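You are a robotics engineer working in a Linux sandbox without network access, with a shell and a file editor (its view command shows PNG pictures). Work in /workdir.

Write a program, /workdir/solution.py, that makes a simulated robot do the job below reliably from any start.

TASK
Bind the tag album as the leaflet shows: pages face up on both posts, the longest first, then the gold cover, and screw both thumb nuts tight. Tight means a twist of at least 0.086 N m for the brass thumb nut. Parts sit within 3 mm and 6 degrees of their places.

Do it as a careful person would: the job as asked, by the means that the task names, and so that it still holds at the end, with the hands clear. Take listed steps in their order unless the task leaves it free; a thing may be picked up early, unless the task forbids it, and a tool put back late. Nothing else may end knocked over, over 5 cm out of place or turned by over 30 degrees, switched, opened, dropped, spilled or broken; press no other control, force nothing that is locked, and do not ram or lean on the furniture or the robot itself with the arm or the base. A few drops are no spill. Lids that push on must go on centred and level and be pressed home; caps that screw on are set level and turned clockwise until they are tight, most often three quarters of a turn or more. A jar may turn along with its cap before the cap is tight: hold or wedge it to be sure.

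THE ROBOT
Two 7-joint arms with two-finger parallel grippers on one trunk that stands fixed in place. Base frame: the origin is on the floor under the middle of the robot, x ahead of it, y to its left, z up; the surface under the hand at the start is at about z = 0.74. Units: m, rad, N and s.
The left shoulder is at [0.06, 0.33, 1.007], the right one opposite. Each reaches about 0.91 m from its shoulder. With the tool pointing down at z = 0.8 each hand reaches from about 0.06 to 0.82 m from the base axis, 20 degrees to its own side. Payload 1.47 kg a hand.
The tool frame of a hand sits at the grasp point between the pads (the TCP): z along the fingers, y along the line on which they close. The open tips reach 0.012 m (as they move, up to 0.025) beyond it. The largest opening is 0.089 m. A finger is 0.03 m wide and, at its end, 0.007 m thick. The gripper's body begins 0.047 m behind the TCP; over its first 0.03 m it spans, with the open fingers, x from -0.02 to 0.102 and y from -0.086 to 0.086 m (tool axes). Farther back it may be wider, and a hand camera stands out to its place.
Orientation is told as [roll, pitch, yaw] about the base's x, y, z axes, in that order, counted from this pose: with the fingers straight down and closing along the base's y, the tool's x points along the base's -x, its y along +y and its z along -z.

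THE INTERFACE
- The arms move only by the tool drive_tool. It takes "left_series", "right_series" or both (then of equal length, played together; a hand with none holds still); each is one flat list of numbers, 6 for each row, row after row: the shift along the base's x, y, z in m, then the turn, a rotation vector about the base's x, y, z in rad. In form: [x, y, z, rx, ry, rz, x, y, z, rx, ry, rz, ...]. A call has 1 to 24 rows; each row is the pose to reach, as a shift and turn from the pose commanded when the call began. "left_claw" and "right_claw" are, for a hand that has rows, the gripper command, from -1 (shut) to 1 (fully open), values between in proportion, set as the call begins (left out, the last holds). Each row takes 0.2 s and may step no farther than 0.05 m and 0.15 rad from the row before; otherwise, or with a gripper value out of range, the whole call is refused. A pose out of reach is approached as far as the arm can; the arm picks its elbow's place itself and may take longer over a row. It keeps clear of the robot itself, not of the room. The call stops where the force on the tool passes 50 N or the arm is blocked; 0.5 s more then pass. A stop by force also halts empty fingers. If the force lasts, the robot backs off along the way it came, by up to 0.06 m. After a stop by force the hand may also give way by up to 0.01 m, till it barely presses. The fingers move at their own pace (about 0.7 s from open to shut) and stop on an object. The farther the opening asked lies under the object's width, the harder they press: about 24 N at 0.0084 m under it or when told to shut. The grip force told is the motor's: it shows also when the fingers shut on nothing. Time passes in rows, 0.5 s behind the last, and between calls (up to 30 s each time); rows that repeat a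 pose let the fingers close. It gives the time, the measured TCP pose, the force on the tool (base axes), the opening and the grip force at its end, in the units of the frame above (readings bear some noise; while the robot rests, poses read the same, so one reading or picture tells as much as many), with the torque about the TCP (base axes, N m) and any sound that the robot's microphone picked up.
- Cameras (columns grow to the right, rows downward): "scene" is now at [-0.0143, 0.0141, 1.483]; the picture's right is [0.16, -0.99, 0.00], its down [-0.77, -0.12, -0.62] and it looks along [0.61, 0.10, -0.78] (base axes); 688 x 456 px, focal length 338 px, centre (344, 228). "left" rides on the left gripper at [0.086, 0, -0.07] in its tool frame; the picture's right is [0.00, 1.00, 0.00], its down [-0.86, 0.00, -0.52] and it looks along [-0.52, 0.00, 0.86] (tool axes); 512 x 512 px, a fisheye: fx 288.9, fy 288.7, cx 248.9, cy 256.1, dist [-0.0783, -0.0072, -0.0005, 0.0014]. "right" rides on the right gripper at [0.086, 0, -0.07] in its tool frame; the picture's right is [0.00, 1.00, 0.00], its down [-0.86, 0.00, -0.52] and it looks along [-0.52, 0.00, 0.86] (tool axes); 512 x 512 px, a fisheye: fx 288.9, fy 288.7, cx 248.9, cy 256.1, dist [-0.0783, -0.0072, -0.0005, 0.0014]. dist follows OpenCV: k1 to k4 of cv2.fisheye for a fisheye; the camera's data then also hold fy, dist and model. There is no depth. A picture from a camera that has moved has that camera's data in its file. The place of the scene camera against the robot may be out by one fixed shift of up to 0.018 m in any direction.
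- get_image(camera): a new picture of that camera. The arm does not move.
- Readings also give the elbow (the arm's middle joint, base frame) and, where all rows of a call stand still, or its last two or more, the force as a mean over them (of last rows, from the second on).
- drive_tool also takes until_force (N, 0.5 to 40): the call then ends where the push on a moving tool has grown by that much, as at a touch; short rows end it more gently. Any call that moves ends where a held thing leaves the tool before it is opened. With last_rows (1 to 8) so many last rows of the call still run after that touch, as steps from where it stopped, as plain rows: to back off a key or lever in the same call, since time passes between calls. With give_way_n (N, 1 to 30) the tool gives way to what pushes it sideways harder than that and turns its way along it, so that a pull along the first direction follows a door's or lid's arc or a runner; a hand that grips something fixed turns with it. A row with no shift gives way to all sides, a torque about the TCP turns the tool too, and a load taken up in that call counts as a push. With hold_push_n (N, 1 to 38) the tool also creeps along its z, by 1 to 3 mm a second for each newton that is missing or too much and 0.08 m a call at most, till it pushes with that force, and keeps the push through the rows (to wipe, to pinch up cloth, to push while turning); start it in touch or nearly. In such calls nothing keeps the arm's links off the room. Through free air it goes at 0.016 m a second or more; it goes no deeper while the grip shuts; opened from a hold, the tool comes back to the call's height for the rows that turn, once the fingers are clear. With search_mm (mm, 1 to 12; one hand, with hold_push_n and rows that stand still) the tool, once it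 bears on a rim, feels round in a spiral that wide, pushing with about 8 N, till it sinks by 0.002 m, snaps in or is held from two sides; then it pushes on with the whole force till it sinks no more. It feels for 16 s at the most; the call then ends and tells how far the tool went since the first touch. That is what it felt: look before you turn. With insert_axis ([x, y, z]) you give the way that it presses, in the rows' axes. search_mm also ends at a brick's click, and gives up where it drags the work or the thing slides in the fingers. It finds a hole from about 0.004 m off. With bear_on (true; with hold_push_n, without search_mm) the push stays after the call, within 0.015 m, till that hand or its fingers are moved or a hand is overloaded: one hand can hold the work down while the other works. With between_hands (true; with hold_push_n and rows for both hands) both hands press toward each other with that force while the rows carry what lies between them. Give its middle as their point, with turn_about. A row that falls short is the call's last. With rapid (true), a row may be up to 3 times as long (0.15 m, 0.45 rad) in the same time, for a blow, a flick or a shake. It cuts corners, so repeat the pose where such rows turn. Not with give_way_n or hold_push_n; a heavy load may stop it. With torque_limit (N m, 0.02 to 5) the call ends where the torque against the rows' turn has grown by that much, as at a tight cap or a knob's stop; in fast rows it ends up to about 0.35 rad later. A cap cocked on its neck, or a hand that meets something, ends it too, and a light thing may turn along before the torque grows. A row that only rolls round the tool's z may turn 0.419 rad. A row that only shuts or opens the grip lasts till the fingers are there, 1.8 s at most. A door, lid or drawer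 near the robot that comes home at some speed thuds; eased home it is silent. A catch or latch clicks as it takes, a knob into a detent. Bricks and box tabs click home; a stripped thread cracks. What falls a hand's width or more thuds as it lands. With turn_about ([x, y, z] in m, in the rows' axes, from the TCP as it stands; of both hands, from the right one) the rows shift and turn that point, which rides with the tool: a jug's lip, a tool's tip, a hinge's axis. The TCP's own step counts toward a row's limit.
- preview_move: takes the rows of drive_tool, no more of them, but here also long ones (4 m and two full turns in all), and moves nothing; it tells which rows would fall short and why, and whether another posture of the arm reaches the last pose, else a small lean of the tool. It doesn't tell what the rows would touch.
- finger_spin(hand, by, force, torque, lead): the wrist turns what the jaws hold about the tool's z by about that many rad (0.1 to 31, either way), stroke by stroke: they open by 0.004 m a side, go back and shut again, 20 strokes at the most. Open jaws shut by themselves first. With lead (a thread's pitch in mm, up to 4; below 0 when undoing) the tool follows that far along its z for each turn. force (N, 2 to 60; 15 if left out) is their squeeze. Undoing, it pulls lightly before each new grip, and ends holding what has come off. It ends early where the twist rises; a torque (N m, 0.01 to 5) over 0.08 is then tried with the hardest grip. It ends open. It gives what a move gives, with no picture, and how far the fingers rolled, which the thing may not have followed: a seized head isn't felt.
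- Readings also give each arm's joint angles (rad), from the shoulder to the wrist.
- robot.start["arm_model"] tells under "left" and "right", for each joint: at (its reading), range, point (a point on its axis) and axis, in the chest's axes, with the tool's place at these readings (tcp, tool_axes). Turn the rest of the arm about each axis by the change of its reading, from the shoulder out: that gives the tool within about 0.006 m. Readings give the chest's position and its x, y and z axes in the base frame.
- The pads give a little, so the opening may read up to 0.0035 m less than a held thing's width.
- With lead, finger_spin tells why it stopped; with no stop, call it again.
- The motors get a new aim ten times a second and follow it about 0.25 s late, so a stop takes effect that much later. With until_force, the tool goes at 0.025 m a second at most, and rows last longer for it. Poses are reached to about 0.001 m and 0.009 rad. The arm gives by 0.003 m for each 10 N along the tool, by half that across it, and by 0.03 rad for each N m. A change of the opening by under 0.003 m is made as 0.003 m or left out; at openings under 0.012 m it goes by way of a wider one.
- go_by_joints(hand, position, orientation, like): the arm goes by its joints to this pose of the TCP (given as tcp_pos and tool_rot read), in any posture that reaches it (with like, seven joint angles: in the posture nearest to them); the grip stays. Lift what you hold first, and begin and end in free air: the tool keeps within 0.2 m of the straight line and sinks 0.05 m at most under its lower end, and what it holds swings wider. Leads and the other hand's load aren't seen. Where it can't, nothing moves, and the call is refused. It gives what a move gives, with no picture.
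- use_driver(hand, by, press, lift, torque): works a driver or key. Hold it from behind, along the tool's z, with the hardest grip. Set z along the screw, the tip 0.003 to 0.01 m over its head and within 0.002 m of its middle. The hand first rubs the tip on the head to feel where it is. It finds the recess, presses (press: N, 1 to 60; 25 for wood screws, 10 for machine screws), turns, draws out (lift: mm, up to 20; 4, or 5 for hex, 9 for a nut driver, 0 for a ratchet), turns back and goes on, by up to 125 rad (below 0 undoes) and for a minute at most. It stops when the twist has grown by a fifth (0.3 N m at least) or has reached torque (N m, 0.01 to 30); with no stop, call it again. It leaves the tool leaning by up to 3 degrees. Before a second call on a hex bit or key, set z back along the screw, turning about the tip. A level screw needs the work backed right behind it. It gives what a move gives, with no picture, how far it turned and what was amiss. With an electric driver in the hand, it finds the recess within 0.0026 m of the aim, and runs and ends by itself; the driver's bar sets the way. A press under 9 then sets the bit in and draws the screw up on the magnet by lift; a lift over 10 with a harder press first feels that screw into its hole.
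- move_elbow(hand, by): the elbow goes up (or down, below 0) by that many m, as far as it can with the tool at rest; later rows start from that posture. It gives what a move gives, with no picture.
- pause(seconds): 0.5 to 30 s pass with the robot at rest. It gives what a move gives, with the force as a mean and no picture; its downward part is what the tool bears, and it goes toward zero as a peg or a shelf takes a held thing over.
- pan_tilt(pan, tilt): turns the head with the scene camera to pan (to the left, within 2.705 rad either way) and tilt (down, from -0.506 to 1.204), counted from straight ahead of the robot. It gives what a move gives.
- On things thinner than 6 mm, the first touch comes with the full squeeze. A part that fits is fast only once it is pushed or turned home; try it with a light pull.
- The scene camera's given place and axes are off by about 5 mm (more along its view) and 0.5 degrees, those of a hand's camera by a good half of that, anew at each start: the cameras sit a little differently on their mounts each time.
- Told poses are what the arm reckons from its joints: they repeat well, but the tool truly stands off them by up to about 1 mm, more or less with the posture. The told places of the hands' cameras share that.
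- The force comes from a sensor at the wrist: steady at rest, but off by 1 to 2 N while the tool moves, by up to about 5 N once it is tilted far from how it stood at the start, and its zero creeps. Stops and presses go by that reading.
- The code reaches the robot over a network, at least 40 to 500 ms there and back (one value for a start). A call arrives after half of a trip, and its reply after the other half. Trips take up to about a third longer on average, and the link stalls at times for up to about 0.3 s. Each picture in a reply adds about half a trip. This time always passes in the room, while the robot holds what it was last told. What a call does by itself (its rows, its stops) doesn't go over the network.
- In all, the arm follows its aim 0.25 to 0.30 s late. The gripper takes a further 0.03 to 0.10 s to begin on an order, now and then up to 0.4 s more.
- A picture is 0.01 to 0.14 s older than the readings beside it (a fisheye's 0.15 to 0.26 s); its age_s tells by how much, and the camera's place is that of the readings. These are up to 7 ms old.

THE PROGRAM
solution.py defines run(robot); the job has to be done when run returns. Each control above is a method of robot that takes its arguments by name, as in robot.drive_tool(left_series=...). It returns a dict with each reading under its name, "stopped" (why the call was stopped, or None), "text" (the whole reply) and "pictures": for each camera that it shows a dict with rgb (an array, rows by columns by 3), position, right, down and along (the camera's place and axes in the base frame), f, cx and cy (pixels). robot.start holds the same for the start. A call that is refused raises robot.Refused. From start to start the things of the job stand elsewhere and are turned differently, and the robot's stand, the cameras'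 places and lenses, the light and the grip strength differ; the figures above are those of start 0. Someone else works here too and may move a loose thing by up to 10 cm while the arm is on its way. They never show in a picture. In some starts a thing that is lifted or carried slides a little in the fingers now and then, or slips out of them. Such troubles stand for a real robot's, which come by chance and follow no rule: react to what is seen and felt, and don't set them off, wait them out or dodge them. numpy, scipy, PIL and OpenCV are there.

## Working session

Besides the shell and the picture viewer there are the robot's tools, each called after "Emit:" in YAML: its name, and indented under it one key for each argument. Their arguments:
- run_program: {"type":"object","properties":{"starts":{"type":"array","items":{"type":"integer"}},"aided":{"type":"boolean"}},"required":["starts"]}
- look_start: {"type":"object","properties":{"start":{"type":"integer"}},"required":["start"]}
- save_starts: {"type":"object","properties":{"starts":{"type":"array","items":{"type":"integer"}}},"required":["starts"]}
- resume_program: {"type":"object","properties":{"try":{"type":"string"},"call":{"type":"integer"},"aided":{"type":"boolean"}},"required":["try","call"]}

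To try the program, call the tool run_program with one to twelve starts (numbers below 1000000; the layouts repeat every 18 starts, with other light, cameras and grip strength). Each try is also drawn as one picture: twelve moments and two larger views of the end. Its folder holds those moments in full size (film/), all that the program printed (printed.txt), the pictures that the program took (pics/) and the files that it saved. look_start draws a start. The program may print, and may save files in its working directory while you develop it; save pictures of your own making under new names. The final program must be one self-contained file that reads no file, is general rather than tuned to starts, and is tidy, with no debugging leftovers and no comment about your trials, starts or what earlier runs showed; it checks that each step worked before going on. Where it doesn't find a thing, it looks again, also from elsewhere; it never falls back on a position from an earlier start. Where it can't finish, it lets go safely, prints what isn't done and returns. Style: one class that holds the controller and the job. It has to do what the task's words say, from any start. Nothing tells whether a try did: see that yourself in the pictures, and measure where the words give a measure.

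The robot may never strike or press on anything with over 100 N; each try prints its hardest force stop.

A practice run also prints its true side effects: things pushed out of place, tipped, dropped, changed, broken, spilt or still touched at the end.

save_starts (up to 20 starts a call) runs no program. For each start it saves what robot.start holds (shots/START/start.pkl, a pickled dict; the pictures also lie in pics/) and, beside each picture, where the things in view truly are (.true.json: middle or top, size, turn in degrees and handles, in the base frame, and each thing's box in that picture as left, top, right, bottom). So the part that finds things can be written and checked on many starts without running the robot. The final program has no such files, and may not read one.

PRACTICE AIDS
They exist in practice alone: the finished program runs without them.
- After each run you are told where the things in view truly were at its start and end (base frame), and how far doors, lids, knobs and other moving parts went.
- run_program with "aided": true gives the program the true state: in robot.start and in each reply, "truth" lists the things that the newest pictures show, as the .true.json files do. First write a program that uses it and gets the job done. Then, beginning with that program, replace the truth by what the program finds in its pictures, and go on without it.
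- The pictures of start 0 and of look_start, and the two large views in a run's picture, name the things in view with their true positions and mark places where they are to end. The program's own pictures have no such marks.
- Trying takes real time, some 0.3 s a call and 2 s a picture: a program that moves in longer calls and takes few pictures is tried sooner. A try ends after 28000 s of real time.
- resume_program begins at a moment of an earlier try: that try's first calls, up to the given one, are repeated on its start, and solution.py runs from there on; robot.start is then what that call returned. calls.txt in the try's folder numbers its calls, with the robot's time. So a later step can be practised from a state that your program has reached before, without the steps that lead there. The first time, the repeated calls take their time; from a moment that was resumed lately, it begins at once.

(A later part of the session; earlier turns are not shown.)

Emit:
run_program:
  starts: [127,128,129,130,131,132,133,134,135,136,137,138]

```text
start 127: the program ran to its end; ended at 865 s after 456 calls; force stops 0; side effects: none; picture: runs/023_start127/film.png
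truly, at the start (base frame, m): album back middle [0.57, 0.098, 0.751], turned -95.0 degrees; red album page middle [0.507, -0.12, 0.757], turned -90.0 degrees; green album page middle [0.66, 0.279, 0.757], turned -90.0 degrees; white album page middle [0.488, 0.28, 0.757], turned -90.0 degrees; blue album page middle [0.679, -0.118, 0.757], turned -90.0 degrees; pink album page middle [0.574, 0.279, 0.757], turned -90.0 degrees; gold album cover middle [0.593, -0.119, 0.757], turned -90.0 degrees; brass thumb nut middle [0.479, 0.038, 0.747], turned -18.0 degrees; brass thumb nut middle [0.616, -0.195, 0.747], turned 153.0 degrees; page rest middle [0.574, 0.279, 0.748], turned -90.0 degrees; white joy topper middle [0.505, -0.29, 0.765], turned -90.0 degrees; page rest middle [0.593, -0.119, 0.748], turned -90.0 degrees; rainbow trimmings board middle [0.59, -0.29, 0.751], turned -90.0 degrees; silver jewel middle [0.58, -0.33, 0.765], turned -90.0 degrees; thick rainbow tag middle [0.655, -0.257, 0.763], turned -90.0 degrees; berry sprig middle [0.635, -0.33, 0.765], turned -90.0 degrees
truly, at the end (base frame, m): album back middle [0.568, 0.101, 0.751], turned -94.0 degrees; red album page middle [0.57, 0.107, 0.744], turned -93.0 degrees; green album page middle [0.57, 0.112, 0.746], turned -93.0 degrees; white album page middle [0.57, 0.118, 0.749], turned -93.0 degrees; blue album page middle [0.571, 0.123, 0.751], turned -92.0 degrees; pink album page middle [0.571, 0.129, 0.753], turned -92.0 degrees; gold album cover middle [0.571, 0.135, 0.756], turned -92.0 degrees; brass thumb nut middle [0.555, 0.165, 0.764], turned 175.0 degrees; brass thumb nut middle [0.589, 0.163, 0.764], turned 8.0 degrees; white joy topper middle [0.505, -0.29, 0.765], turned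 -90.0 degrees; silver jewel middle [0.58, -0.33, 0.765], turned -90.0 degrees; page rest middle [0.574, 0.279, 0.748], turned -90.0 degrees; rainbow trimmings board middle [0.59, -0.29, 0.751], turned -90.0 degrees; berry sprig middle [0.635, -0.33, 0.765], turned -90.0 degrees; burgundy trimmings board middle [0.59, -0.66, 0.751], turned -90.0 degrees; sample card middle [0.685, -0.475, 0.745], turned -90.0 degrees

start 128: the program ran to its end; ended at 796 s after 450 calls; force stops 0; side effects: none; picture: runs/023_start128/film.png
truly, at the start (base frame, m): album back middle [0.593, 0.024, 0.751], turned -114.0 degrees; red album page middle [0.481, -0.175, 0.757], turned -91.0 degrees; green album page middle [0.622, 0.199, 0.757], turned -87.0 degrees; white album page middle [0.45, 0.189, 0.757], turned -87.0 degrees; blue album page middle [0.653, -0.179, 0.757], turned -91.0 degrees; pink album page middle [0.536, 0.194, 0.757], turned -87.0 degrees; gold album cover middle [0.567, -0.177, 0.757], turned -91.0 degrees; brass thumb nut middle [0.375, 0.003, 0.747], turned 29.0 degrees; brass thumb nut middle [0.706, -0.008, 0.747], turned -177.0 degrees; page rest middle [0.536, 0.194, 0.748], turned -87.0 degrees; white joy topper middle [0.505, -0.34, 0.765], turned -90.0 degrees; page rest middle [0.567, -0.177, 0.748], turned -91.0 degrees; silver jewel middle [0.58, -0.38, 0.765], turned -90.0 degrees; rainbow trimmings board middle [0.59, -0.34, 0.751], turned -90.0 degrees; thick rainbow tag middle [0.655, -0.307, 0.763], turned -90.0 degrees; berry sprig middle [0.635, -0.379, 0.765], turned -90.0 degrees
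truly, at the end (base frame, m): album back middle [0.594, 0.027, 0.751], turned -113.0 degrees; red album page middle [0.597, 0.032, 0.744], turned -113.0 degrees; green album page middle [0.599, 0.037, 0.746], turned -113.0 degrees; white album page middle [0.601, 0.042, 0.749], turned -113.0 degrees; blue album page middle [0.603, 0.047, 0.751], turned -113.0 degrees; pink album page middle [0.606, 0.052, 0.753], turned -113.0 degrees; gold album cover middle [0.608, 0.057, 0.756], turned -113.0 degrees; brass thumb nut middle [0.603, 0.092, 0.764], turned -151.0 degrees; brass thumb nut middle [0.634, 0.078, 0.764], turned 28.0 degrees; white joy topper middle [0.505, -0.34, 0.765], turned -90.0 degrees; silver jewel middle [0.58, -0.38, 0.765], turned -90.0 degrees; rainbow trimmings board middle [0.59, -0.34, 0.751], turned -90.0 degrees; berry sprig middle [0.635, -0.379, 0.765], turned -90.0 degrees; page rest middle [0.536, 0.194, 0.748], turned -87.0 degrees; thick rainbow tag middle [0.655, -0.307, 0.763], turned -90.0 degrees; fir sprig middle [0.69, -0.378, 0.765], turned -90.0 degrees

start 129: the program ran to its end; ended at 788 s after 436 calls; force stops 0; side effects: none; picture: runs/023_start129/film.png
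truly, at the start (base frame, m): album back middle [0.585, 0.019, 0.751], turned -102.0 degrees; red album page middle [0.55, -0.173, 0.757], turned -95.0 degrees; green album page middle [0.651, 0.189, 0.757], turned -82.0 degrees; white album page middle [0.481, 0.166, 0.757], turned -82.0 degrees; blue album page middle [0.721, -0.187, 0.757], turned -95.0 degrees; pink album page middle [0.566, 0.177, 0.757], turned -82.0 degrees; gold album cover middle [0.636, -0.18, 0.757], turned -95.0 degrees; brass thumb nut middle [0.667, 0.06, 0.747], turned 154.0 degrees; brass thumb nut middle [0.513, 0.029, 0.747], turned -119.0 degrees; page rest middle [0.566, 0.177, 0.748], turned -82.0 degrees; white joy topper middle [0.555, -0.34, 0.765], turned -90.0 degrees; page rest middle [0.636, -0.18, 0.748], turned -95.0 degrees; silver jewel middle [0.63, -0.38, 0.765], turned -90.0 degrees; rainbow trimmings board middle [0.64, -0.34, 0.751], turned -90.0 degrees; thick rainbow tag middle [0.705, -0.307, 0.763], turned -90.0 degrees; berry sprig middle [0.685, -0.379, 0.765], turned -90.0 degrees
truly, at the end (base frame, m): album back middle [0.586, 0.022, 0.751], turned -101.0 degrees; red album page middle [0.588, 0.027, 0.744], turned -101.0 degrees; green album page middle [0.589, 0.032, 0.746], turned -101.0 degrees; white album page middle [0.59, 0.038, 0.749], turned -101.0 degrees; blue album page middle [0.591, 0.044, 0.751], turned -102.0 degrees; pink album page middle [0.592, 0.049, 0.753], turned -101.0 degrees; gold album cover middle [0.593, 0.054, 0.756], turned -101.0 degrees; brass thumb nut middle [0.582, 0.087, 0.764], turned -5.0 degrees; brass thumb nut middle [0.615, 0.08, 0.764], turned 87.0 degrees; white joy topper middle [0.555, -0.34,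 0.765], turned -90.0 degrees; silver jewel middle [0.63, -0.38, 0.765], turned -90.0 degrees; rainbow trimmings board middle [0.64, -0.34, 0.751], turned -90.0 degrees; page rest middle [0.566, 0.177, 0.748], turned -82.0 degrees; berry sprig middle [0.685, -0.379, 0.765], turned -90.0 degrees; thick rainbow tag middle [0.705, -0.307, 0.763], turned -90.0 degrees; fir sprig middle [0.74, -0.378, 0.765], turned -90.0 degrees

start 130: the program ran to its end; ended at 919 s after 447 calls; force stops 0; side effects: none; picture: runs/023_start130/film.png
truly, at the start (base frame, m): album back middle [0.634, 0.028, 0.751], turned -112.0 degrees; red album page middle [0.536, -0.18, 0.757], turned -96.0 degrees; green album page middle [0.682, 0.216, 0.757], turned -74.0 degrees; white album page middle [0.517, 0.168, 0.757], turned -74.0 degrees; blue album page middle [0.707, -0.196, 0.757], turned -96.0 degrees; pink album page middle [0.6, 0.192, 0.757], turned -74.0 degrees; gold album cover middle [0.621, -0.188, 0.757], turned -96.0 degrees; brass thumb nut middle [0.482, 0.021, 0.747], turned -97.0 degrees; brass thumb nut middle [0.424, -0.003, 0.747], turned -126.0 degrees; white joy topper middle [0.555, -0.34, 0.765], turned -90.0 degrees; page rest middle [0.621, -0.188, 0.748], turned -96.0 degrees; page rest middle [0.6, 0.192, 0.748], turned -74.0 degrees; silver jewel middle [0.63, -0.38, 0.765], turned -90.0 degrees; rainbow trimmings board middle [0.64, -0.34, 0.751], turned -90.0 degrees; thick rainbow tag middle [0.705, -0.307, 0.763], turned -90.0 degrees; berry sprig middle [0.685, -0.379, 0.765], turned -90.0 degrees
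truly, at the end (base frame, m): album back middle [0.634, 0.033, 0.751], turned -110.0 degrees; red album page middle [0.637, 0.039, 0.744], turned -110.0 degrees; green album page middle [0.639, 0.043, 0.746], turned -110.0 degrees; white album page middle [0.64, 0.049, 0.749], turned -110.0 degrees; blue album page middle [0.642, 0.054, 0.751], turned -110.0 degrees; pink album page middle [0.644, 0.059, 0.753], turned -109.0 degrees; gold album cover middle [0.646, 0.064, 0.756], turned -109.0 degrees; brass thumb nut middle [0.639, 0.098, 0.764], turned 92.0 degrees; brass thumb nut middle [0.671, 0.086, 0.764], turned 71.0 degrees; white joy topper middle [0.555, -0.34, 0.765], turned -90.0 degrees; silver jewel middle [0.63, -0.38, 0.765], turned -90.0 degrees; rainbow trimmings board middle [0.64, -0.34, 0.751], turned -90.0 degrees; page rest middle [0.6, 0.192, 0.748], turned -74.0 degrees; berry sprig middle [0.685, -0.379, 0.765], turned -90.0 degrees; thick rainbow tag middle [0.705, -0.307, 0.763], turned -90.0 degrees; fir sprig middle [0.74, -0.378, 0.765], turned -90.0 degrees

start 131: the program ran to its end; ended at 720 s after 450 calls; force stops 0; side effects: none; picture: runs/023_start131/film.png
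truly, at the start (base frame, m): album back middle [0.61, 0.007, 0.751], turned -82.0 degrees; red album page middle [0.446, -0.172, 0.757], turned -91.0 degrees; green album page middle [0.704, 0.182, 0.757], turned -92.0 degrees; white album page middle [0.532, 0.188, 0.757], turned -92.0 degrees; blue album page middle [0.618, -0.176, 0.757], turned -91.0 degrees; pink album page middle [0.618, 0.185, 0.757], turned -92.0 degrees; gold album cover middle [0.532, -0.174, 0.757], turned -91.0 degrees; brass thumb nut middle [0.771, 0.042, 0.747], turned -113.0 degrees; brass thumb nut middle [0.505, 0.031, 0.747], turned -162.0 degrees; page rest middle [0.532, -0.174, 0.748], turned -91.0 degrees; white joy topper middle [0.555, -0.34, 0.765], turned -90.0 degrees; page rest middle [0.618, 0.185, 0.748], turned -92.0 degrees; rainbow trimmings board middle [0.64, -0.34, 0.751], turned -90.0 degrees; thick rainbow tag middle [0.705, -0.307, 0.763], turned -90.0 degrees; berry sprig middle [0.685, -0.379, 0.765], turned -90.0 degrees
truly, at the end (base frame, m): album back middle [0.61, 0.009, 0.751], turned -82.0 degrees; red album page middle [0.609, 0.015, 0.744], turned -81.0 degrees; green album page middle [0.609, 0.019, 0.746], turned -81.0 degrees; white album page middle [0.608, 0.025, 0.749], turned -82.0 degrees; blue album page middle [0.607, 0.031, 0.751], turned -82.0 degrees; pink album page middle [0.606, 0.036, 0.753], turned -82.0 degrees; gold album cover middle [0.605, 0.041, 0.756], turned -82.0 degrees; brass thumb nut middle [0.618, 0.074, 0.764], turned 114.0 degrees; brass thumb nut middle [0.584, 0.069, 0.764], turned 58.0 degrees; white joy topper middle [0.555, -0.34, 0.765], turned -90.0 degrees; silver jewel middle [0.63, -0.38, 0.765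], turned -90.0 degrees; rainbow trimmings board middle [0.64, -0.34, 0.751], turned -90.0 degrees; berry sprig middle [0.685, -0.379, 0.765], turned -90.0 degrees; page rest middle [0.618, 0.185, 0.748], turned -92.0 degrees; page rest middle [0.532, -0.174, 0.748], turned -91.0 degrees; thick rainbow tag middle [0.705, -0.307, 0.763], turned -90.0 degrees

start 132: the program ran to its end; ended at 789 s after 452 calls; force stops 0; side effects: none; picture: runs/023_start132/film.png
truly, at the start (base frame, m): album back middle [0.621, -0.135, 0.751], turned -93.0 degrees; red album page middle [0.558, -0.318, 0.757], turned -93.0 degrees; green album page middle [0.716, 0.001, 0.757], turned -97.0 degrees; white album page middle [0.545, 0.021, 0.757], turned -97.0 degrees; blue album page middle [0.73, -0.328, 0.757], turned -93.0 degrees; pink album page middle [0.631, 0.011, 0.757], turned -97.0 degrees; gold album cover middle [0.644, -0.323, 0.757], turned -93.0 degrees; brass thumb nut middle [0.709, -0.131, 0.747], turned -128.0 degrees; brass thumb nut middle [0.51, -0.206, 0.747], turned -148.0 degrees; white joy topper middle [0.555, -0.49, 0.765], turned -90.0 degrees; silver jewel middle [0.63, -0.53, 0.765], turned -90.0 degrees; rainbow trimmings board middle [0.64, -0.49, 0.751], turned -90.0 degrees; page rest middle [0.644, -0.323, 0.748], turned -93.0 degrees; thick rainbow tag middle [0.705, -0.457, 0.763], turned -90.0 degrees; berry sprig middle [0.685, -0.529, 0.765], turned -90.0 degrees; fir sprig middle [0.74, -0.528, 0.765], turned -90.0 degrees
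truly, at the end (base frame, m): album back middle [0.624, -0.134, 0.751], turned -93.0 degrees; red album page middle [0.624, -0.128, 0.744], turned -92.0 degrees; green album page middle [0.625, -0.123, 0.746], turned -92.0 degrees; white album page middle [0.625, -0.117, 0.749], turned -93.0 degrees; blue album page middle [0.624, -0.112, 0.751], turned -93.0 degrees; pink album page middle [0.624, -0.106, 0.753], turned -94.0 degrees; gold album cover middle [0.623, -0.101, 0.756], turned -95.0 degrees; brass thumb nut middle [0.61, -0.071, 0.764], turned 81.0 degrees; brass thumb nut middle [0.644, -0.072, 0.764], turned 57.0 degrees; white joy topper middle [0.555, -0.49, 0.765], turned -90.0 degrees; silver jewel middle [0.63, -0.53, 0.765], turned -90.0 degrees; rainbow trimmings board middle [0.64, -0.49, 0.751], turned -90.0 degrees; page rest middle [0.644, -0.323, 0.748], turned -93.0 degrees; berry sprig middle [0.685, -0.529, 0.765], turned -90.0 degrees; thick rainbow tag middle [0.705, -0.457, 0.763], turned -90.0 degrees; fir sprig middle [0.74, -0.528, 0.765], turned -90.0 degrees

start 133: the program ran to its end; ended at 726 s after 453 calls; force stops 0; side effects: none; picture: runs/023_start133/film.png
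truly, at the start (base frame, m): album back middle [0.519, -0.031, 0.751], turned -88.0 degrees; red album page middle [0.509, -0.22, 0.757], turned -90.0 degrees; green album page middle [0.65, 0.173, 0.757], turned -90.0 degrees; white album page middle [0.478, 0.175, 0.757], turned -90.0 degrees; blue album page middle [0.681, -0.22, 0.757], turned -90.0 degrees; pink album page middle [0.564, 0.174, 0.757], turned -90.0 degrees; gold album cover middle [0.595, -0.22, 0.757], turned -90.0 degrees; brass thumb nut middle [0.397, -0.144, 0.747], turned -138.0 degrees; brass thumb nut middle [0.406, -0.056, 0.747], turned -66.0 degrees; page rest middle [0.595, -0.22, 0.748], turned -90.0 degrees; thick rainbow tag middle [0.655, -0.357, 0.763], turned -90.0 degrees; white joy topper middle [0.505, -0.39, 0.765], turned -90.0 degrees; rainbow trimmings board middle [0.59, -0.39, 0.751], turned -90.0 degrees; silver jewel middle [0.58, -0.43, 0.765], turned -90.0 degrees; berry sprig middle [0.635, -0.429, 0.765], turned -90.0 degrees; fir sprig middle [0.69, -0.428, 0.765], turned -90.0 degrees
truly, at the end (base frame, m): album back middle [0.514, -0.027, 0.751], turned -82.0 degrees; red album page middle [0.514, -0.021, 0.744], turned -81.0 degrees; green album page middle [0.514, -0.015, 0.746], turned -81.0 degrees; white album page middle [0.512, -0.01, 0.749], turned -81.0 degrees; blue album page middle [0.511, -0.005, 0.751], turned -81.0 degrees; pink album page middle [0.509, 0.001, 0.753], turned -83.0 degrees; gold album cover middle [0.507, 0.006, 0.756], turned -85.0 degrees; brass thumb nut middle [0.522, 0.038, 0.764], turned 71.0 degrees; brass thumb nut middle [0.488, 0.033, 0.764], turned -161.0 degrees; white joy topper middle [0.505, -0.39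, 0.765], turned -90.0 degrees; silver jewel middle [0.58, -0.43, 0.765], turned -90.0 degrees; rainbow trimmings board middle [0.59, -0.39, 0.751], turned -90.0 degrees; berry sprig middle [0.635, -0.429, 0.765], turned -90.0 degrees; thick rainbow tag middle [0.655, -0.357, 0.763], turned -90.0 degrees; page rest middle [0.564, 0.174, 0.748], turned -90.0 degrees; fir sprig middle [0.69, -0.428, 0.765], turned -90.0 degrees
Setback: the grasp missed.

start 134: the program ran to its end; ended at 849 s after 446 calls; force stops 0; side effects: none; picture: runs/023_start134/film.png
truly, at the start (base frame, m): album back middle [0.626, 0.01, 0.751], turned -77.0 degrees; red album page middle [0.491, -0.153, 0.757], turned -98.0 degrees; green album page middle [0.717, 0.163, 0.757], turned -93.0 degrees; white album page middle [0.545, 0.171, 0.757], turned -93.0 degrees; blue album page middle [0.661, -0.178, 0.757], turned -98.0 degrees; pink album page middle [0.631, 0.167, 0.757], turned -93.0 degrees; gold album cover middle [0.576, -0.165, 0.757], turned -98.0 degrees; brass thumb nut middle [0.521, -0.011, 0.747], turned -14.0 degrees; brass thumb nut middle [0.715, 0.014, 0.747], turned -33.0 degrees; page rest middle [0.631, 0.167, 0.748], turned -93.0 degrees; white joy topper middle [0.555, -0.34, 0.765], turned -90.0 degrees; page rest middle [0.576, -0.165, 0.748], turned -98.0 degrees; silver jewel middle [0.63, -0.38, 0.765], turned -90.0 degrees; rainbow trimmings board middle [0.64, -0.34, 0.751], turned -90.0 degrees; thick rainbow tag middle [0.705, -0.307, 0.763], turned -90.0 degrees; berry sprig middle [0.685, -0.379, 0.765], turned -90.0 degrees
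truly, at the end (base frame, m): album back middle [0.626, 0.012, 0.751], turned -77.0 degrees; red album page middle [0.625, 0.017, 0.744], turned -77.0 degrees; green album page middle [0.625, 0.022, 0.746], turned -76.0 degrees; white album page middle [0.623, 0.028, 0.749], turned -77.0 degrees; blue album page middle [0.622, 0.033, 0.751], turned -77.0 degrees; pink album page middle [0.621, 0.038, 0.753], turned -77.0 degrees; gold album cover middle [0.619, 0.043, 0.756], turned -76.0 degrees; brass thumb nut middle [0.628, 0.077, 0.764], turned -147.0 degrees; brass thumb nut middle [0.595, 0.069, 0.764], turned -178.0 degrees; white joy topper middle [0.555, -0.34, 0.765], turned -90.0 degrees; silver jewel middle [0.63, -0.38, 0.765], turned -90.0 degrees; rainbow trimmings board middle [0.64, -0.34, 0.751], turned -90.0 degrees; berry sprig middle [0.685, -0.379, 0.765], turned -90.0 degrees; page rest middle [0.631, 0.167, 0.748], turned -93.0 degrees; thick rainbow tag middle [0.705, -0.307, 0.763], turned -90.0 degrees; page rest middle [0.576, -0.165, 0.748], turned -98.0 degrees

start 135: the program ran to its end; ended at 1142 s after 634 calls; force stops 0; side effects: none; picture: runs/023_start135/film.png
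truly, at the start (base frame, m): album back middle [0.598, -0.04, 0.751], turned -79.0 degrees; red album page middle [0.562, -0.278, 0.757], turned -92.0 degrees; green album page middle [0.709, 0.111, 0.757], turned -93.0 degrees; white album page middle [0.537, 0.12, 0.757], turned -93.0 degrees; blue album page middle [0.734, -0.285, 0.757], turned -92.0 degrees; pink album page middle [0.623, 0.115, 0.757], turned -93.0 degrees; gold album cover middle [0.648, -0.281, 0.757], turned -92.0 degrees; brass thumb nut middle [0.678, -0.192, 0.747], turned -72.0 degrees; brass thumb nut middle [0.752, -0.013, 0.747], turned 83.0 degrees; page rest middle [0.623, 0.115, 0.748], turned -93.0 degrees; white joy topper middle [0.555, -0.44, 0.765], turned -90.0 degrees; page rest middle [0.648, -0.281, 0.748], turned -92.0 degrees
truly, at the end (base frame, m): album back middle [0.601, -0.039, 0.751], turned -80.0 degrees; red album page middle [0.6, -0.035, 0.744], turned -81.0 degrees; green album page middle [0.599, -0.029, 0.746], turned -81.0 degrees; white album page middle [0.599, -0.024, 0.749], turned -80.0 degrees; blue album page middle [0.597, -0.018, 0.751], turned -81.0 degrees; pink album page middle [0.597, -0.012, 0.753], turned -81.0 degrees; gold album cover middle [0.596, -0.008, 0.756], turned -80.0 degrees; brass thumb nut middle [0.607, 0.026, 0.764], turned 155.0 degrees; brass thumb nut middle [0.573, 0.02, 0.764], turned -24.0 degrees; white joy topper middle [0.555, -0.44, 0.765], turned -90.0 degrees; silver jewel middle [0.63, -0.48, 0.765], turned -90.0 degrees; rainbow trimmings board middle [0.64, -0.44, 0.751], turned -90.0 degrees; berry sprig middle [0.685, -0.479, 0.765], turned -90.0 degrees; thick rainbow tag middle [0.705, -0.407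, 0.763], turned -90.0 degrees; page rest middle [0.648, -0.281, 0.748], turned -92.0 degrees; fir sprig middle [0.74, -0.478, 0.765], turned -90.0 degrees
Setback: the left arm was stopped: stopped in row 5 (left hand): the held thing left the tool; the commanded pose is now the measured one.
Setback: the left arm was stopped: stopped in row 6 (left hand): the held thing left the tool; the commanded pose is now the measured one.
Setback: the fingers did not get down to the thumb nut.
Setback: the fingers did not get down to the thumb nut.
Setback: the left arm was stopped: stopped in row 12 (left hand): the held thing left the tool; the commanded pose is now the measured one.
Setback: the left arm was stopped: stopped in row 6 (left hand): the held thing left the tool; the commanded pose is now the measured one.

start 136: the program ran to its end; ended at 744 s after 453 calls; force stops 0; side effects: none; picture: runs/023_start136/film.png
truly, at the start (base frame, m): album back middle [0.624, 0.042, 0.751], turned -78.0 degrees; red album page middle [0.483, -0.152, 0.757], turned -102.0 degrees; green album page middle [0.734, 0.215, 0.757], turned -85.0 degrees; white album page middle [0.562, 0.2, 0.757], turned -85.0 degrees; blue album page middle [0.651, -0.189, 0.757], turned -102.0 degrees; pink album page middle [0.648, 0.208, 0.757], turned -85.0 degrees; gold album cover middle [0.567, -0.171, 0.757], turned -102.0 degrees; brass thumb nut middle [0.526, 0.068, 0.747], turned 87.0 degrees; brass thumb nut middle [0.671, -0.078, 0.747], turned -46.0 degrees; white joy topper middle [0.555, -0.34, 0.765], turned -90.0 degrees; page rest middle [0.567, -0.171, 0.748], turned -102.0 degrees; rainbow trimmings board middle [0.64, -0.34, 0.751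], turned -90.0 degrees; thick rainbow tag middle [0.705, -0.307, 0.763], turned -90.0 degrees; page rest middle [0.648, 0.208, 0.748], turned -85.0 degrees; berry sprig middle [0.685, -0.379, 0.765], turned -90.0 degrees
truly, at the end (base frame, m): album back middle [0.624, 0.042, 0.751], turned -78.0 degrees; red album page middle [0.623, 0.047, 0.744], turned -79.0 degrees; green album page middle [0.621, 0.052, 0.746], turned -79.0 degrees; white album page middle [0.62, 0.058, 0.749], turned -79.0 degrees; blue album page middle [0.619, 0.063, 0.751], turned -79.0 degrees; pink album page middle [0.617, 0.069, 0.753], turned -79.0 degrees; gold album cover middle [0.617, 0.074, 0.756], turned -78.0 degrees; brass thumb nut middle [0.627, 0.107, 0.764], turned -68.0 degrees; brass thumb nut middle [0.594, 0.1, 0.764], turned 175.0 degrees; white joy topper middle [0.555, -0.34, 0.765], turned -90.0 degrees; silver jewel middle [0.63, -0.38, 0.765], turned -90.0 degrees; rainbow trimmings board middle [0.64, -0.34, 0.751], turned -90.0 degrees; berry sprig middle [0.685, -0.379, 0.765], turned -90.0 degrees; page rest middle [0.648, 0.208, 0.748], turned -85.0 degrees; page rest middle [0.567, -0.171, 0.748], turned -102.0 degrees; thick rainbow tag middle [0.705, -0.307, 0.763], turned -90.0 degrees

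start 137: the program ran to its end; ended at 311 s after 183 calls; force stops 0; side effects: none; picture: runs/023_start137/film.png
truly, at the start (base frame, m): album back middle [0.602, 0.001, 0.751], turned -71.0 degrees; red album page middle [0.518, -0.178, 0.757], turned -92.0 degrees; green album page middle [0.732, 0.147, 0.757], turned -100.0 degrees; white album page middle [0.563, 0.178, 0.757], turned -100.0 degrees; blue album page middle [0.69, -0.183, 0.757], turned -92.0 degrees; pink album page middle [0.648, 0.162, 0.757], turned -100.0 degrees; gold album cover middle [0.604, -0.181, 0.757], turned -92.0 degrees; brass thumb nut middle [0.474, 0.054, 0.747], turned -32.0 degrees; brass thumb nut middle [0.831, 0.218, 0.747], turned -27.0 degrees; page rest middle [0.604, -0.181, 0.748], turned -92.0 degrees; white joy topper middle [0.555, -0.34, 0.765], turned -90.0 degrees; page rest middle [0.648, 0.162, 0.748], turned -100.0 degrees; rainbow trimmings board middle [0.64, -0.34, 0.751], turned -90.0 degrees; silver jewel middle [0.63, -0.38, 0.765], turned -90.0 degrees; thick rainbow tag middle [0.705, -0.307, 0.763], turned -90.0 degrees; berry sprig middle [0.685, -0.379, 0.765], turned -90.0 degrees
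truly, at the end (base frame, m): album back middle [0.602, 0.001, 0.751], turned -71.0 degrees; red album page middle [0.6, 0.006, 0.744], turned -71.0 degrees; green album page middle [0.599, 0.012, 0.746], turned -71.0 degrees; white album page middle [0.597, 0.017, 0.749], turned -71.0 degrees; blue album page middle [0.595, 0.022, 0.751], turned -71.0 degrees; pink album page middle [0.593, 0.027, 0.754], turned -71.0 degrees; gold album cover middle [0.592, 0.032, 0.756], turned -72.0 degrees; brass thumb nut middle [0.474, 0.054, 0.747], turned -32.0 degrees; brass thumb nut middle [0.912, 0.198, 0.747], turned -33.0 degrees; white joy topper middle [0.555, -0.34, 0.765], turned -90.0 degrees; silver jewel middle [0.63, -0.38, 0.765], turned -90.0 degrees; rainbow trimmings board middle [0.64, -0.34, 0.751], turned -90.0 degrees; berry sprig middle [0.685, -0.379, 0.765], turned -90.0 degrees; thick rainbow tag middle [0.705, -0.307, 0.763], turned -90.0 degrees; page rest middle [0.648, 0.162, 0.748], turned -100.0 degrees; page rest middle [0.604, -0.181, 0.748], turned -92.0 degrees
Setback: no hand reaches the thumb nut.
Setback: no hand reaches the thumb nut.
Setback: no hand reaches the thumb nut.
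Setback: no hand reaches the thumb nut.
Setback: no hand reaches the thumb nut.
Setback: no hand reaches the thumb nut.
Setback: no hand reaches the thumb nut.
Setback: no hand reaches the thumb nut.
Not done: screwing on the first thumb nut, screwing on the second thumb nut.

start 138: the program ran to its end; ended at 701 s after 438 calls; force stops 0; side effects: none; picture: runs/023_start138/film.png
truly, at the start (base frame, m): album back middle [0.539, 0.061, 0.751], turned -90.0 degrees; red album page middle [0.416, -0.087, 0.757], turned -111.0 degrees; green album page middle [0.683, 0.226, 0.757], turned -91.0 degrees; white album page middle [0.511, 0.23, 0.757], turned -91.0 degrees; blue album page middle [0.576, -0.149, 0.757], turned -111.0 degrees; pink album page middle [0.597, 0.228, 0.757], turned -91.0 degrees; gold album cover middle [0.496, -0.118, 0.757], turned -111.0 degrees; brass thumb nut middle [0.611, -0.006, 0.747], turned 180.0 degrees; brass thumb nut middle [0.401, 0.128, 0.747], turned -55.0 degrees; page rest middle [0.496, -0.118, 0.748], turned -111.0 degrees; page rest middle [0.597, 0.228, 0.748], turned -91.0 degrees; white joy topper middle [0.505, -0.29, 0.765], turned -90.0 degrees; rainbow trimmings board middle [0.59, -0.29, 0.751], turned -90.0 degrees; thick rainbow tag middle [0.655, -0.257, 0.763], turned -90.0 degrees; silver jewel middle [0.58, -0.33, 0.765], turned -90.0 degrees; berry sprig middle [0.635, -0.329, 0.765], turned -90.0 degrees
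truly, at the end (base frame, m): album back middle [0.537, 0.061, 0.751], turned -89.0 degrees; red album page middle [0.537, 0.066, 0.744], turned -89.0 degrees; green album page middle [0.537, 0.072, 0.746], turned -89.0 degrees; white album page middle [0.537, 0.077, 0.749], turned -89.0 degrees; blue album page middle [0.537, 0.084, 0.751], turned -89.0 degrees; pink album page middle [0.537, 0.089, 0.753], turned -89.0 degrees; gold album cover middle [0.538, 0.094, 0.756], turned -88.0 degrees; brass thumb nut middle [0.519, 0.124, 0.764], turned 32.0 degrees; brass thumb nut middle [0.553, 0.125, 0.764], turned 162.0 degrees; white joy topper middle [0.505, -0.29, 0.765], turned -90.0 degrees; silver jewel middle [0.58, -0.33, 0.765], turned -90.0 degrees; rainbow trimmings board middle [0.59, -0.29, 0.751], turned -90.0 degrees; berry sprig middle [0.635, -0.329, 0.765], turned -90.0 degrees; page rest middle [0.597, 0.228, 0.748], turned -91.0 degrees; burgundy trimmings board middle [0.59, -0.66, 0.751], turned -90.0 degrees; sample card middle [0.685, -0.475, 0.745], turned -90.0 degrees
```

```bash
cd /workdir && python3 summ.py 023; grep -A12 "thumb nut" runs/023_start137/trace.txt | cut -c1-170 | head -20
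```

```text
023_start127 t=853.9 | red:r -14 | green:l -1 | white:l -9 | blue:r -7 | pink:l -4 | gold:r -2 | thumb:r | thumb:l c(q0.94 s0.58 0.0 0.0) set-1.6 p4.6 33.83Tz-0.10g28! 33.85Tz-0.08g28! 34.1Tz0.13g29 | thumb:l c(q0.94 s0.57 0.0 0.0) set-1.1 p4.8 34.43Tz-0.07g28! 34.55Tz-0.17g28! 34.8Tz0.13g28
023_start128 t=785.7 | red:r -14 | green:l -11 | white:l -9 | blue:r -6 | pink:l -4 | gold:r -2 | thumb:r 0.15 | thumb:l c(q0.96 s0.60 0.7 0.0) set-2.2 p5.0 33.96Tz-0.09g28! 34.0Tz-0.09g28! 34.25Tz0.12g28 | thumb:l c(q0.98 s0.58 0.5 -0.0) set-1.7 p4.9 34.09Tz-0.06g28! 34.1Tz-0.12g28! 34.35Tz0.16g28
023_start129 t=777.3 | red:r -13 | green:l -11 | white:l -3 | blue:r -7 | pink:l -5 | gold:r -2 | thumb:l c(q0.94 s0.61 -0.2 -0.2) set-1.9 p4.2 33.86Tz-0.09g27! 33.99Tz-0.09g28! 34.24Tz0.10g28 | thumb:l c(q1.00 s0.62 0.5 -0.2) set-2.3 p4.9 34.03Tz-0.08g28! 34.07Tz-0.06g27! 34.32Tz0.12g28
023_start130 t=907.5 | red:r -14 | green:l -11 | white:l -9 | blue:r <slid [ 0.53 0.41 -1.79] mm [ 0.2 -0. -0. ] deg> -7 | pink:l -4 | gold:r -3 | thumb:l c(q0.98 s0.61 0.3 0.3) set-1.6 p5.1 33.84Tz0.00g26! 33.98Tz-0.07g26! 34.23Tz0.15g26 | thumb:l c(q0.96 s0.60 -0.0 0.3) set-1.3 p4.5 17.14Tz0.01g26 34.2Tz-0.02g26! 34.54Tz-0.06g25! 34.79Tz0.18g26
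023_start131 t=710.2 | red:r -1 | green:l -11 | white:l -11 | blue:r -6 | pink:l -4 | gold:r -2 | thumb:l 0.30 | thumb:l c(q0.94 s0.59 0.2 0.2) set-1.7 p4.8 33.86Tz-0.09g28! 33.88Tz-0.12g28! 34.13Tz0.15g28 | thumb:l c(q0.94 s0.62 -0.2 0.2) set-1.7 p5.1 34.12Tz-0.08g27! 34.17Tz-0.09g28! 34.42Tz0.14g28
023_start132 t=779.7 | red:r -14 | green:l 0.30 -11 | white:l 0.20 -11 | blue:r <slid [-0.35 -0.01 -2.04] mm [1.8 0.3 0. ] deg> -8 | pink:l 0.20 -4 | gold:r -2 | thumb:l c(q0.94 s0.56 0.3 0.2) set-1.5 p4.8 33.87Tz-0.09g28! 33.9Tz-0.10g28! 34.15Tz0.11g28 | thumb:r | thumb:l c(q0.98 s0.58 -0.0 0.0) set-2.0 p4.9 34.01Tz-0.06g28! 34.17Tz-0.08g28! 34.42Tz0.15g28
023_start133 t=717.5 | red:r -14 | green:l -11 | white:l -3 | blue:r -7 | pink:l -4 | gold:r -1 | thumb:l c(q0.94 s0.57 0.7 0.2) set-2.2 p4.7 33.86Tz-0.07g28! 34.0Tz-0.05g28! 34.25Tz0.15g28 | thumb:l 
    **481.0 #47 SETBACK the grasp missed** | thumb:l c(q0.92 s0.57 0.0 0.2) set-1.6 p4.9 34.06Tz-0.07g28! 34.07Tz-0.05g28! 34.32Tz0.12g28
023_start134 t=836.9 | red:r -13 | green:l -11 | white:l -9 | blue:r -6 | pink:l -5 | gold:r -2 | thumb:l c(q1.00 s0.57 0.3 0.0) set-1.5 p4.8 33.82Tz-0.08g28! 33.83Tz-0.05g28! 34.08Tz0.17g28 | thumb:l 0.15 | thumb:l c(q1.00 s0.59 0.7 -0.2) set-1.8 p4.8 34.15Tz0.00g28! 35.3Tz-0.09g28! 35.55Tz0.17g29
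023_start135 t=1132.1 | red:r -14 | green:l -12 | white:l -9 | blue:r -6 | pink:l -4 | gold:r -4 | thumb:r 0.30 | thumb:l 
    **350.6 #43 SETBACK the left arm was stopped: stopped in row 5 (left hand): the held thing left the tool; the commande** | thumb:r | thumb:l c(q0.96 s0.62 0.7 0.5) set-1.4 p5.2 33.85Tz-0.07g28! 33.98Tz-0.12g28! 34.23Tz0.13g28 | thumb:l 
    **604.1 #53 SETBACK the left arm was stopped: stopped in row 6 (left hand): the held thing left the tool; the commande** | thumb:l 
    **647.4 #57 SETBACK the fingers did not get down to the thumb nut** | thumb:l 
    **686.8 #61 SETBACK the fingers did not get down to the thumb nut** | thumb:l 
    **752.2 #67 SETBACK the left arm was stopped: stopped in row 12 (left hand): the held thing left the tool; the command** | thumb:l 
    **790.3 #71 SETBACK the left arm was stopped: stopped in row 6 (left hand): the held thing left the tool; the commande** | thumb:l | thumb:l | thumb:l | thumb:l | thumb:l c(q0.94 s0.61 0.0 0.2) set-1.6 p6.2 34.1Tz-0.09g28! 34.11Tz-0.08g28! 34.36Tz0.15g28
023_start136 t=734.5 | red:r -14 | green:l -11 | white:l -9 | blue:r -6 | pink:l -5 | gold:r -2 | thumb:l c(q0.94 s0.61 0.0 0.3) set-1.2 p4.9 33.86Tz-0.11g28! 34.07Tz-0.11g28! 34.32Tz0.12g28 | thumb:r | thumb:l c(q0.94 s0.61 -0.2 0.2) set-1.3 p4.6 34.29Tz-0.05g28! 34.59Tz-0.08g28! 34.84Tz0.18g28
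023_start137 t=305.6 | red:r -13 | green:l -1 | white:l -8 | blue:r <slid [-0.1 0.06 -2.14] mm [1.9 0.6 0.2] deg> -9 | pink:l -4 | gold:r -2 
    **305.6 #42 SETBACK no hand reaches the thumb nut** 
    **305.6 #42 SETBACK no hand reaches the thumb nut** 
    **305.6 #42 SETBACK no hand reaches the thumb nut** 
    **305.6 #42 SETBACK no hand reaches the thumb nut** 
    **305.6 #42 SETBACK no hand reaches the thumb nut** 
    **305.6 #42 SETBACK no hand reaches the thumb nut** 
    **305.6 #42 SETBACK no hand reaches the thumb nut** 
    **305.6 #42 SETBACK no hand reaches the thumb nut**
023_start138 t=692.0 | red:r -3 | green:l -11 | white:l -9 | blue:r -6 | pink:l -4 | gold:r -1 | thumb:l c(q0.92 s0.59 0.2 0.3) set-1.7 p4.9 33.81Tz-0.09g28! 33.81Tz-0.05g28! 34.06Tz0.13g28 | thumb:l c(q0.94 s0.59 0.3 0.2) set-2.1 p4.8 34.38Tz-0.14g28! 34.68Tz-0.09g28! 34.93Tz0.11g28
 297.1 #41 note thumb nut (array([0.8311, 0.2183, 0.74  ]), array([0., 0.]))
 305.6 #42 note thumb nut (array([0.913 , 0.1974, 0.74  ]), array([0., 0.]))
 305.6 #42 SETBACK no hand reaches the thumb nut
 305.6 #42 SETBACK no hand reaches the thumb nut
 305.6 #42 SETBACK no hand reaches the thumb nut
 305.6 #42 SETBACK no hand reaches the thumb nut
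 305.6 #42 SETBACK no hand reaches the thumb nut
 305.6 #42 SETBACK no hand reaches the thumb nut
 305.6 #42 SETBACK no hand reaches the thumb nut
 305.6 #42 SETBACK no hand reaches the thumb nut
```

View /workdir/runs/023_start137/film.png

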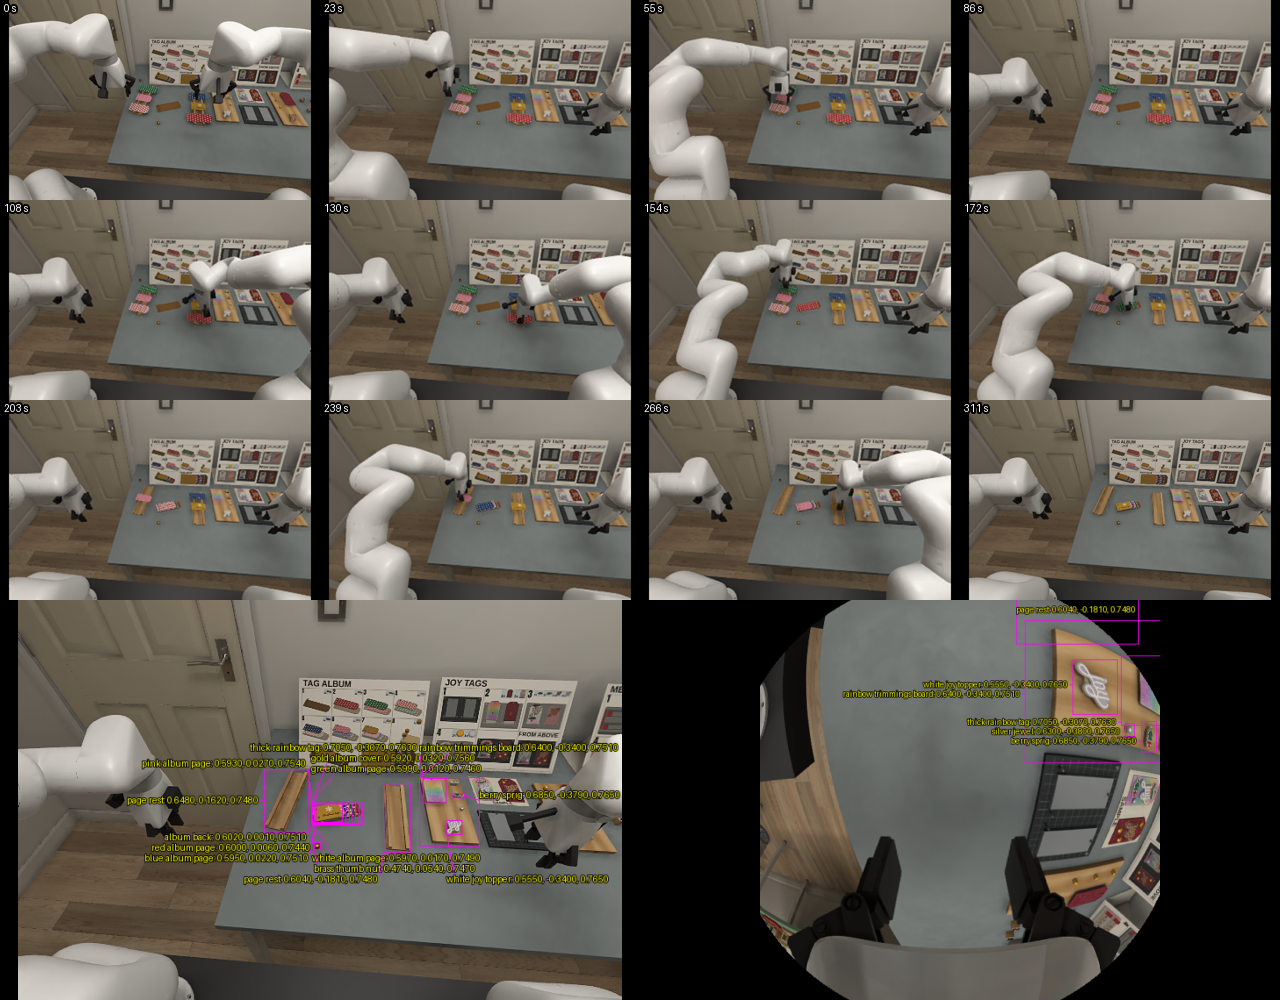

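```bash
cd /workdir && grep -v "stroke" runs/023_start135/trace.txt | awk '$1>300' | cut -c1-175; cat show.py
```

```text
 304.5 #41 note thumb nut (array([ 0.7528, -0.0119,  0.7406]), array([0., 0.]))
 316.8 #42 note thumb nut (array([ 0.7523, -0.0135,  0.7393]), array([0., 0.]))
 316.8 take thumb nut right shift x0.007 lean 0.30
 326.3 took None | F[-0.8, 0.0, 0.3] Tz0.01 w0.0176 g28 
 343.2 #43 note thumb nut (array([0.5208, 0.0368, 0.7406]), array([0., 0.]))
 343.2 take thumb nut left screw x0.000 lean 0.00
 349.1 took None | F[-0.4, -0.4, 0.2] Tz0.00 w0.0176 g28 
 350.6    drive left gap [0.2 0.4 0.1] {} F[-0.2, -0.2, 0.0] stopped in row 5 (left hand): the held thing left the tool; the commanded pose is now the measured one
 350.6 #43 SETBACK the left arm was stopped: stopped in row 5 (left hand): the held thing left the tool; the commanded pose is now the measured one
 372.1 #46 note thumb nut (array([ 0.678 , -0.1916,  0.7406]), array([0., 0.]))
 383.6 #47 note thumb nut (array([ 0.6779, -0.193 ,  0.7393]), array([0., 0.]))
 383.6 take thumb nut right shift x0.000 lean 0.00
 389.8 took None | F[-0.5, 0.5, -0.7] Tz-0.01 w0.0176 g28 
 406.7 #48 note thumb nut (array([ 0.5027, -0.0159,  0.7406]), array([0., 0.]))
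 406.7 take thumb nut left screw x0.000 lean 0.00
 413.0 took None | F[-0.4, -0.5, 0.3] Tz-0.01 w0.0176 g28 
 415.8 nut carried q0.96 s0.62 [0.67 0.5  0.  ] mm [ 0. -0.  0.] deg | F[-0.5, -0.5, 0.0] Tz-0.01 w0.0176 g28 
 421.8    drive left gap [-0.3  0.5 -3.6] {'until_force': 4.0} F[-0.2, -0.2, 0.9] stopped in row 13 (left hand): the force on the tool changed by as much as was asked; the com
 421.8 nut set [ 0.31  0.36 -1.37] mm [-0.2 -0.   0. ] deg | F[-0.2, -0.2, 0.9] Tz-0.02 w0.0176 g28 stopped in row 13 (left hand): the force on the tool changed
 428.4    drive right gap [ 3.5  0.3 -6. ] {'until_force': 4.0} F[-0.4, 0.5, 0.4] stopped in row 11 (right hand): the force on the tool changed by as much as was asked; the co
 438.2 pushes [ 2.62 -2.61  0.44] | F[-2.2, 0.0, 0.4] Tz-0.02 w0.0176 g28 
 582.9 #52 note thumb nut (array([0.5369, 0.0242, 0.7406]), array([17.2,  0. ]))
 589.7 #53 note thumb nut (array([0.5372, 0.024 , 0.7406]), array([11.5,  0. ]))
 589.7 take thumb nut left tip x0.006 lean 0.00
 602.5 took None | F[-0.6, -0.1, 0.4] Tz-0.01 w0.0176 g28 
 604.1    drive left gap [ 19.5 -26.1  18.6] {} F[-0.6, 0.1, 0.1] stopped in row 6 (left hand): the held thing left the tool; the commanded pose is now the measured one
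 604.1 #53 SETBACK the left arm was stopped: stopped in row 6 (left hand): the held thing left the tool; the commanded pose is now the measured one
 629.9 #56 note thumb nut (array([0.5381, 0.0719, 0.7406]), array([45.8,  0. ]))
 636.9 #57 note thumb nut (array([0.5382, 0.0717, 0.7406]), array([45.8,  0. ]))
 636.9 take thumb nut left tip x0.006 lean 0.00
 647.4    drive left gap [ -0.3  -0.5 -12.8] {'until_force': 4.0} F[-0.5, -0.3, 0.2] stopped in row 4 (left hand): the force on the tool changed by as much as was asked; the c
 647.4 #57 SETBACK the fingers did not get down to the thumb nut
 670.1 #60 note thumb nut (array([0.5373, 0.0713, 0.7406]), array([45.8,  0. ]))
 676.5 #61 note thumb nut (array([0.5377, 0.0713, 0.7406]), array([45.8,  0. ]))
 676.5 take thumb nut left tip x0.006 lean 0.00
 686.8    drive left gap [  0.3  -0.7 -12.9] {'until_force': 4.0} F[-0.6, -0.5, 0.1] stopped in row 4 (left hand): the force on the tool changed by as much as was asked; the c
 686.8 #61 SETBACK the fingers did not get down to the thumb nut
 692.9 POSTURE left [-2.2 -0.6  2.6  1.9  0.4  0.7 -2.1] -> [-0.2 -0.4  0.   2.6  0.   0.9  1.4]
 708.2 #64 note thumb nut (array([0.5381, 0.0717, 0.7406]), array([45.8,  0. ]))
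 715.6 #65 note thumb nut (array([0.5381, 0.0718, 0.7406]), array([45.8,  0. ]))
 722.4    drive left gap [ 0.   0.9 -8.2] {'until_force': 4.0} F[-0.6, -0.6, 0.0] stopped in row 15 (left hand): the force on the tool changed by as much as was asked; the com
 725.0 DRAG [0.538 0.072 0.755] -> [0.537 0.05  0.782] F[ 0.5 -0.2  2.8]
 727.6 #66 note thumb nut (array([0.5342, 0.0564, 0.7406]), array([45.8,  0. ]))
 731.3 #67 note thumb nut (array([0.5342, 0.0568, 0.7406]), array([45.8,  0. ]))
 731.3 take thumb nut left tip x0.006 lean 0.00
 743.6 took None | F[-0.6, -0.6, 0.0] Tz-0.01 w0.0176 g28 
 752.2    drive left gap [-0.2 -0.2  0.5] {} F[-2.6, 1.1, -1.8] stopped in row 12 (left hand): the held thing left the tool; the commanded pose is now the measured one
 752.2 #67 SETBACK the left arm was stopped: stopped in row 12 (left hand): the held thing left the tool; the commanded pose is now the measured one
 773.9 #70 note thumb nut (array([4.702e-01, 4.000e-04, 7.406e-01]), array([0., 0.]))
 781.7 #71 note thumb nut (array([0.4704, 0.0008, 0.7406]), array([0., 0.]))
 781.7 take thumb nut left screw x0.000 lean 0.00
 788.4 took None | F[-0.8, -0.4, 0.2] Tz-0.01 w0.0179 g28 
 790.3    drive left gap [ 0.4 -0.1 -0.6] {} F[-0.7, -0.5, 0.0] stopped in row 6 (left hand): the held thing left the tool; the commanded pose is now the measured one
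 790.3 #71 SETBACK the left arm was stopped: stopped in row 6 (left hand): the held thing left the tool; the commanded pose is now the measured one
 811.6 #74 note thumb nut (array([ 0.5543, -0.0923,  0.7406]), array([114.6,   0. ]))
 820.4 #75 note thumb nut (array([ 0.5544, -0.093 ,  0.7406]), array([120.3,   0. ]))
 820.4 take thumb nut left shift x0.006 lean 0.00
 832.9 took None | F[-0.7, -0.2, 0.4] Tz-0.02 w0.0141 g28 
 849.2 #76 note thumb nut (array([0.5205, 0.0369, 0.7406]), array([126.1,   0. ]))
 849.2 take thumb nut left tip x0.006 lean 0.00
 855.8 took None | F[-0.8, -0.4, 0.1] Tz-0.01 w0.0176 g28 
 871.0 #77 note thumb nut (array([0.4897, 0.013 , 0.7406]), array([0., 0.]))
 871.0 take thumb nut left tip x0.007 lean 0.00
 878.1 took None | F[-0.7, -0.3, -0.1] Tz-0.01 w0.0176 g28 
 891.2 #78 note thumb nut (array([0.4863, 0.0161, 0.7406]), array([45.8,  0. ]))
 891.2 take thumb nut left tip x0.006 lean 0.00
 898.4 took None | F[-0.6, -0.4, 0.0] Tz-0.01 w0.0176 g28 
 911.8 #79 note thumb nut (array([0.4898, 0.0115, 0.7406]), array([0., 0.]))
 911.8 take thumb nut left screw x0.000 lean 0.00
 917.9 took None | F[-0.8, -0.3, 0.0] Tz-0.01 w0.0176 g28 
 920.7 nut carried q0.94 s0.61 [0.   0.17 0.  ] mm [ 0. -0.  0.] deg | F[-0.7, -0.3, -0.4] Tz-0.02 w0.0176 g28 
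 926.5    drive left gap [-0.2 -0.4 -3.4] {'until_force': 4.0} F[-0.5, -0.5, 0.3] stopped in row 14 (left hand): the force on the tool changed by as much as was asked; the com
 926.5 nut set [ 0.18 -0.42 -1.59] mm [-0.   0.  -0.2] deg | F[-0.5, -0.5, 0.3] Tz-0.03 w0.0176 g28 stopped in row 14 (left hand): the force on the tool changed
 932.8    drive right gap [ 4.1  0.  -5.6] {'until_force': 4.0} F[-0.9, 0.5, 0.8] stopped in row 10 (right hand): the force on the tool changed by as much as was asked; the co
 943.9 pushes [ 3.39 -2.77 -1.26] | F[-0.1, -1.3, -0.5] Tz-0.02 w0.0176 g28 
from vt import *
ims=[]
for a in sys.argv[1:]:
    r,i=a.split('#');l=pickle.load(open(f'runs/{r}/log.pkl','rb'))[int(i)];ims.append(gam(l['pic']['rgb'][20:420,56:456],.75))
sheet(ims,'show',3)
```

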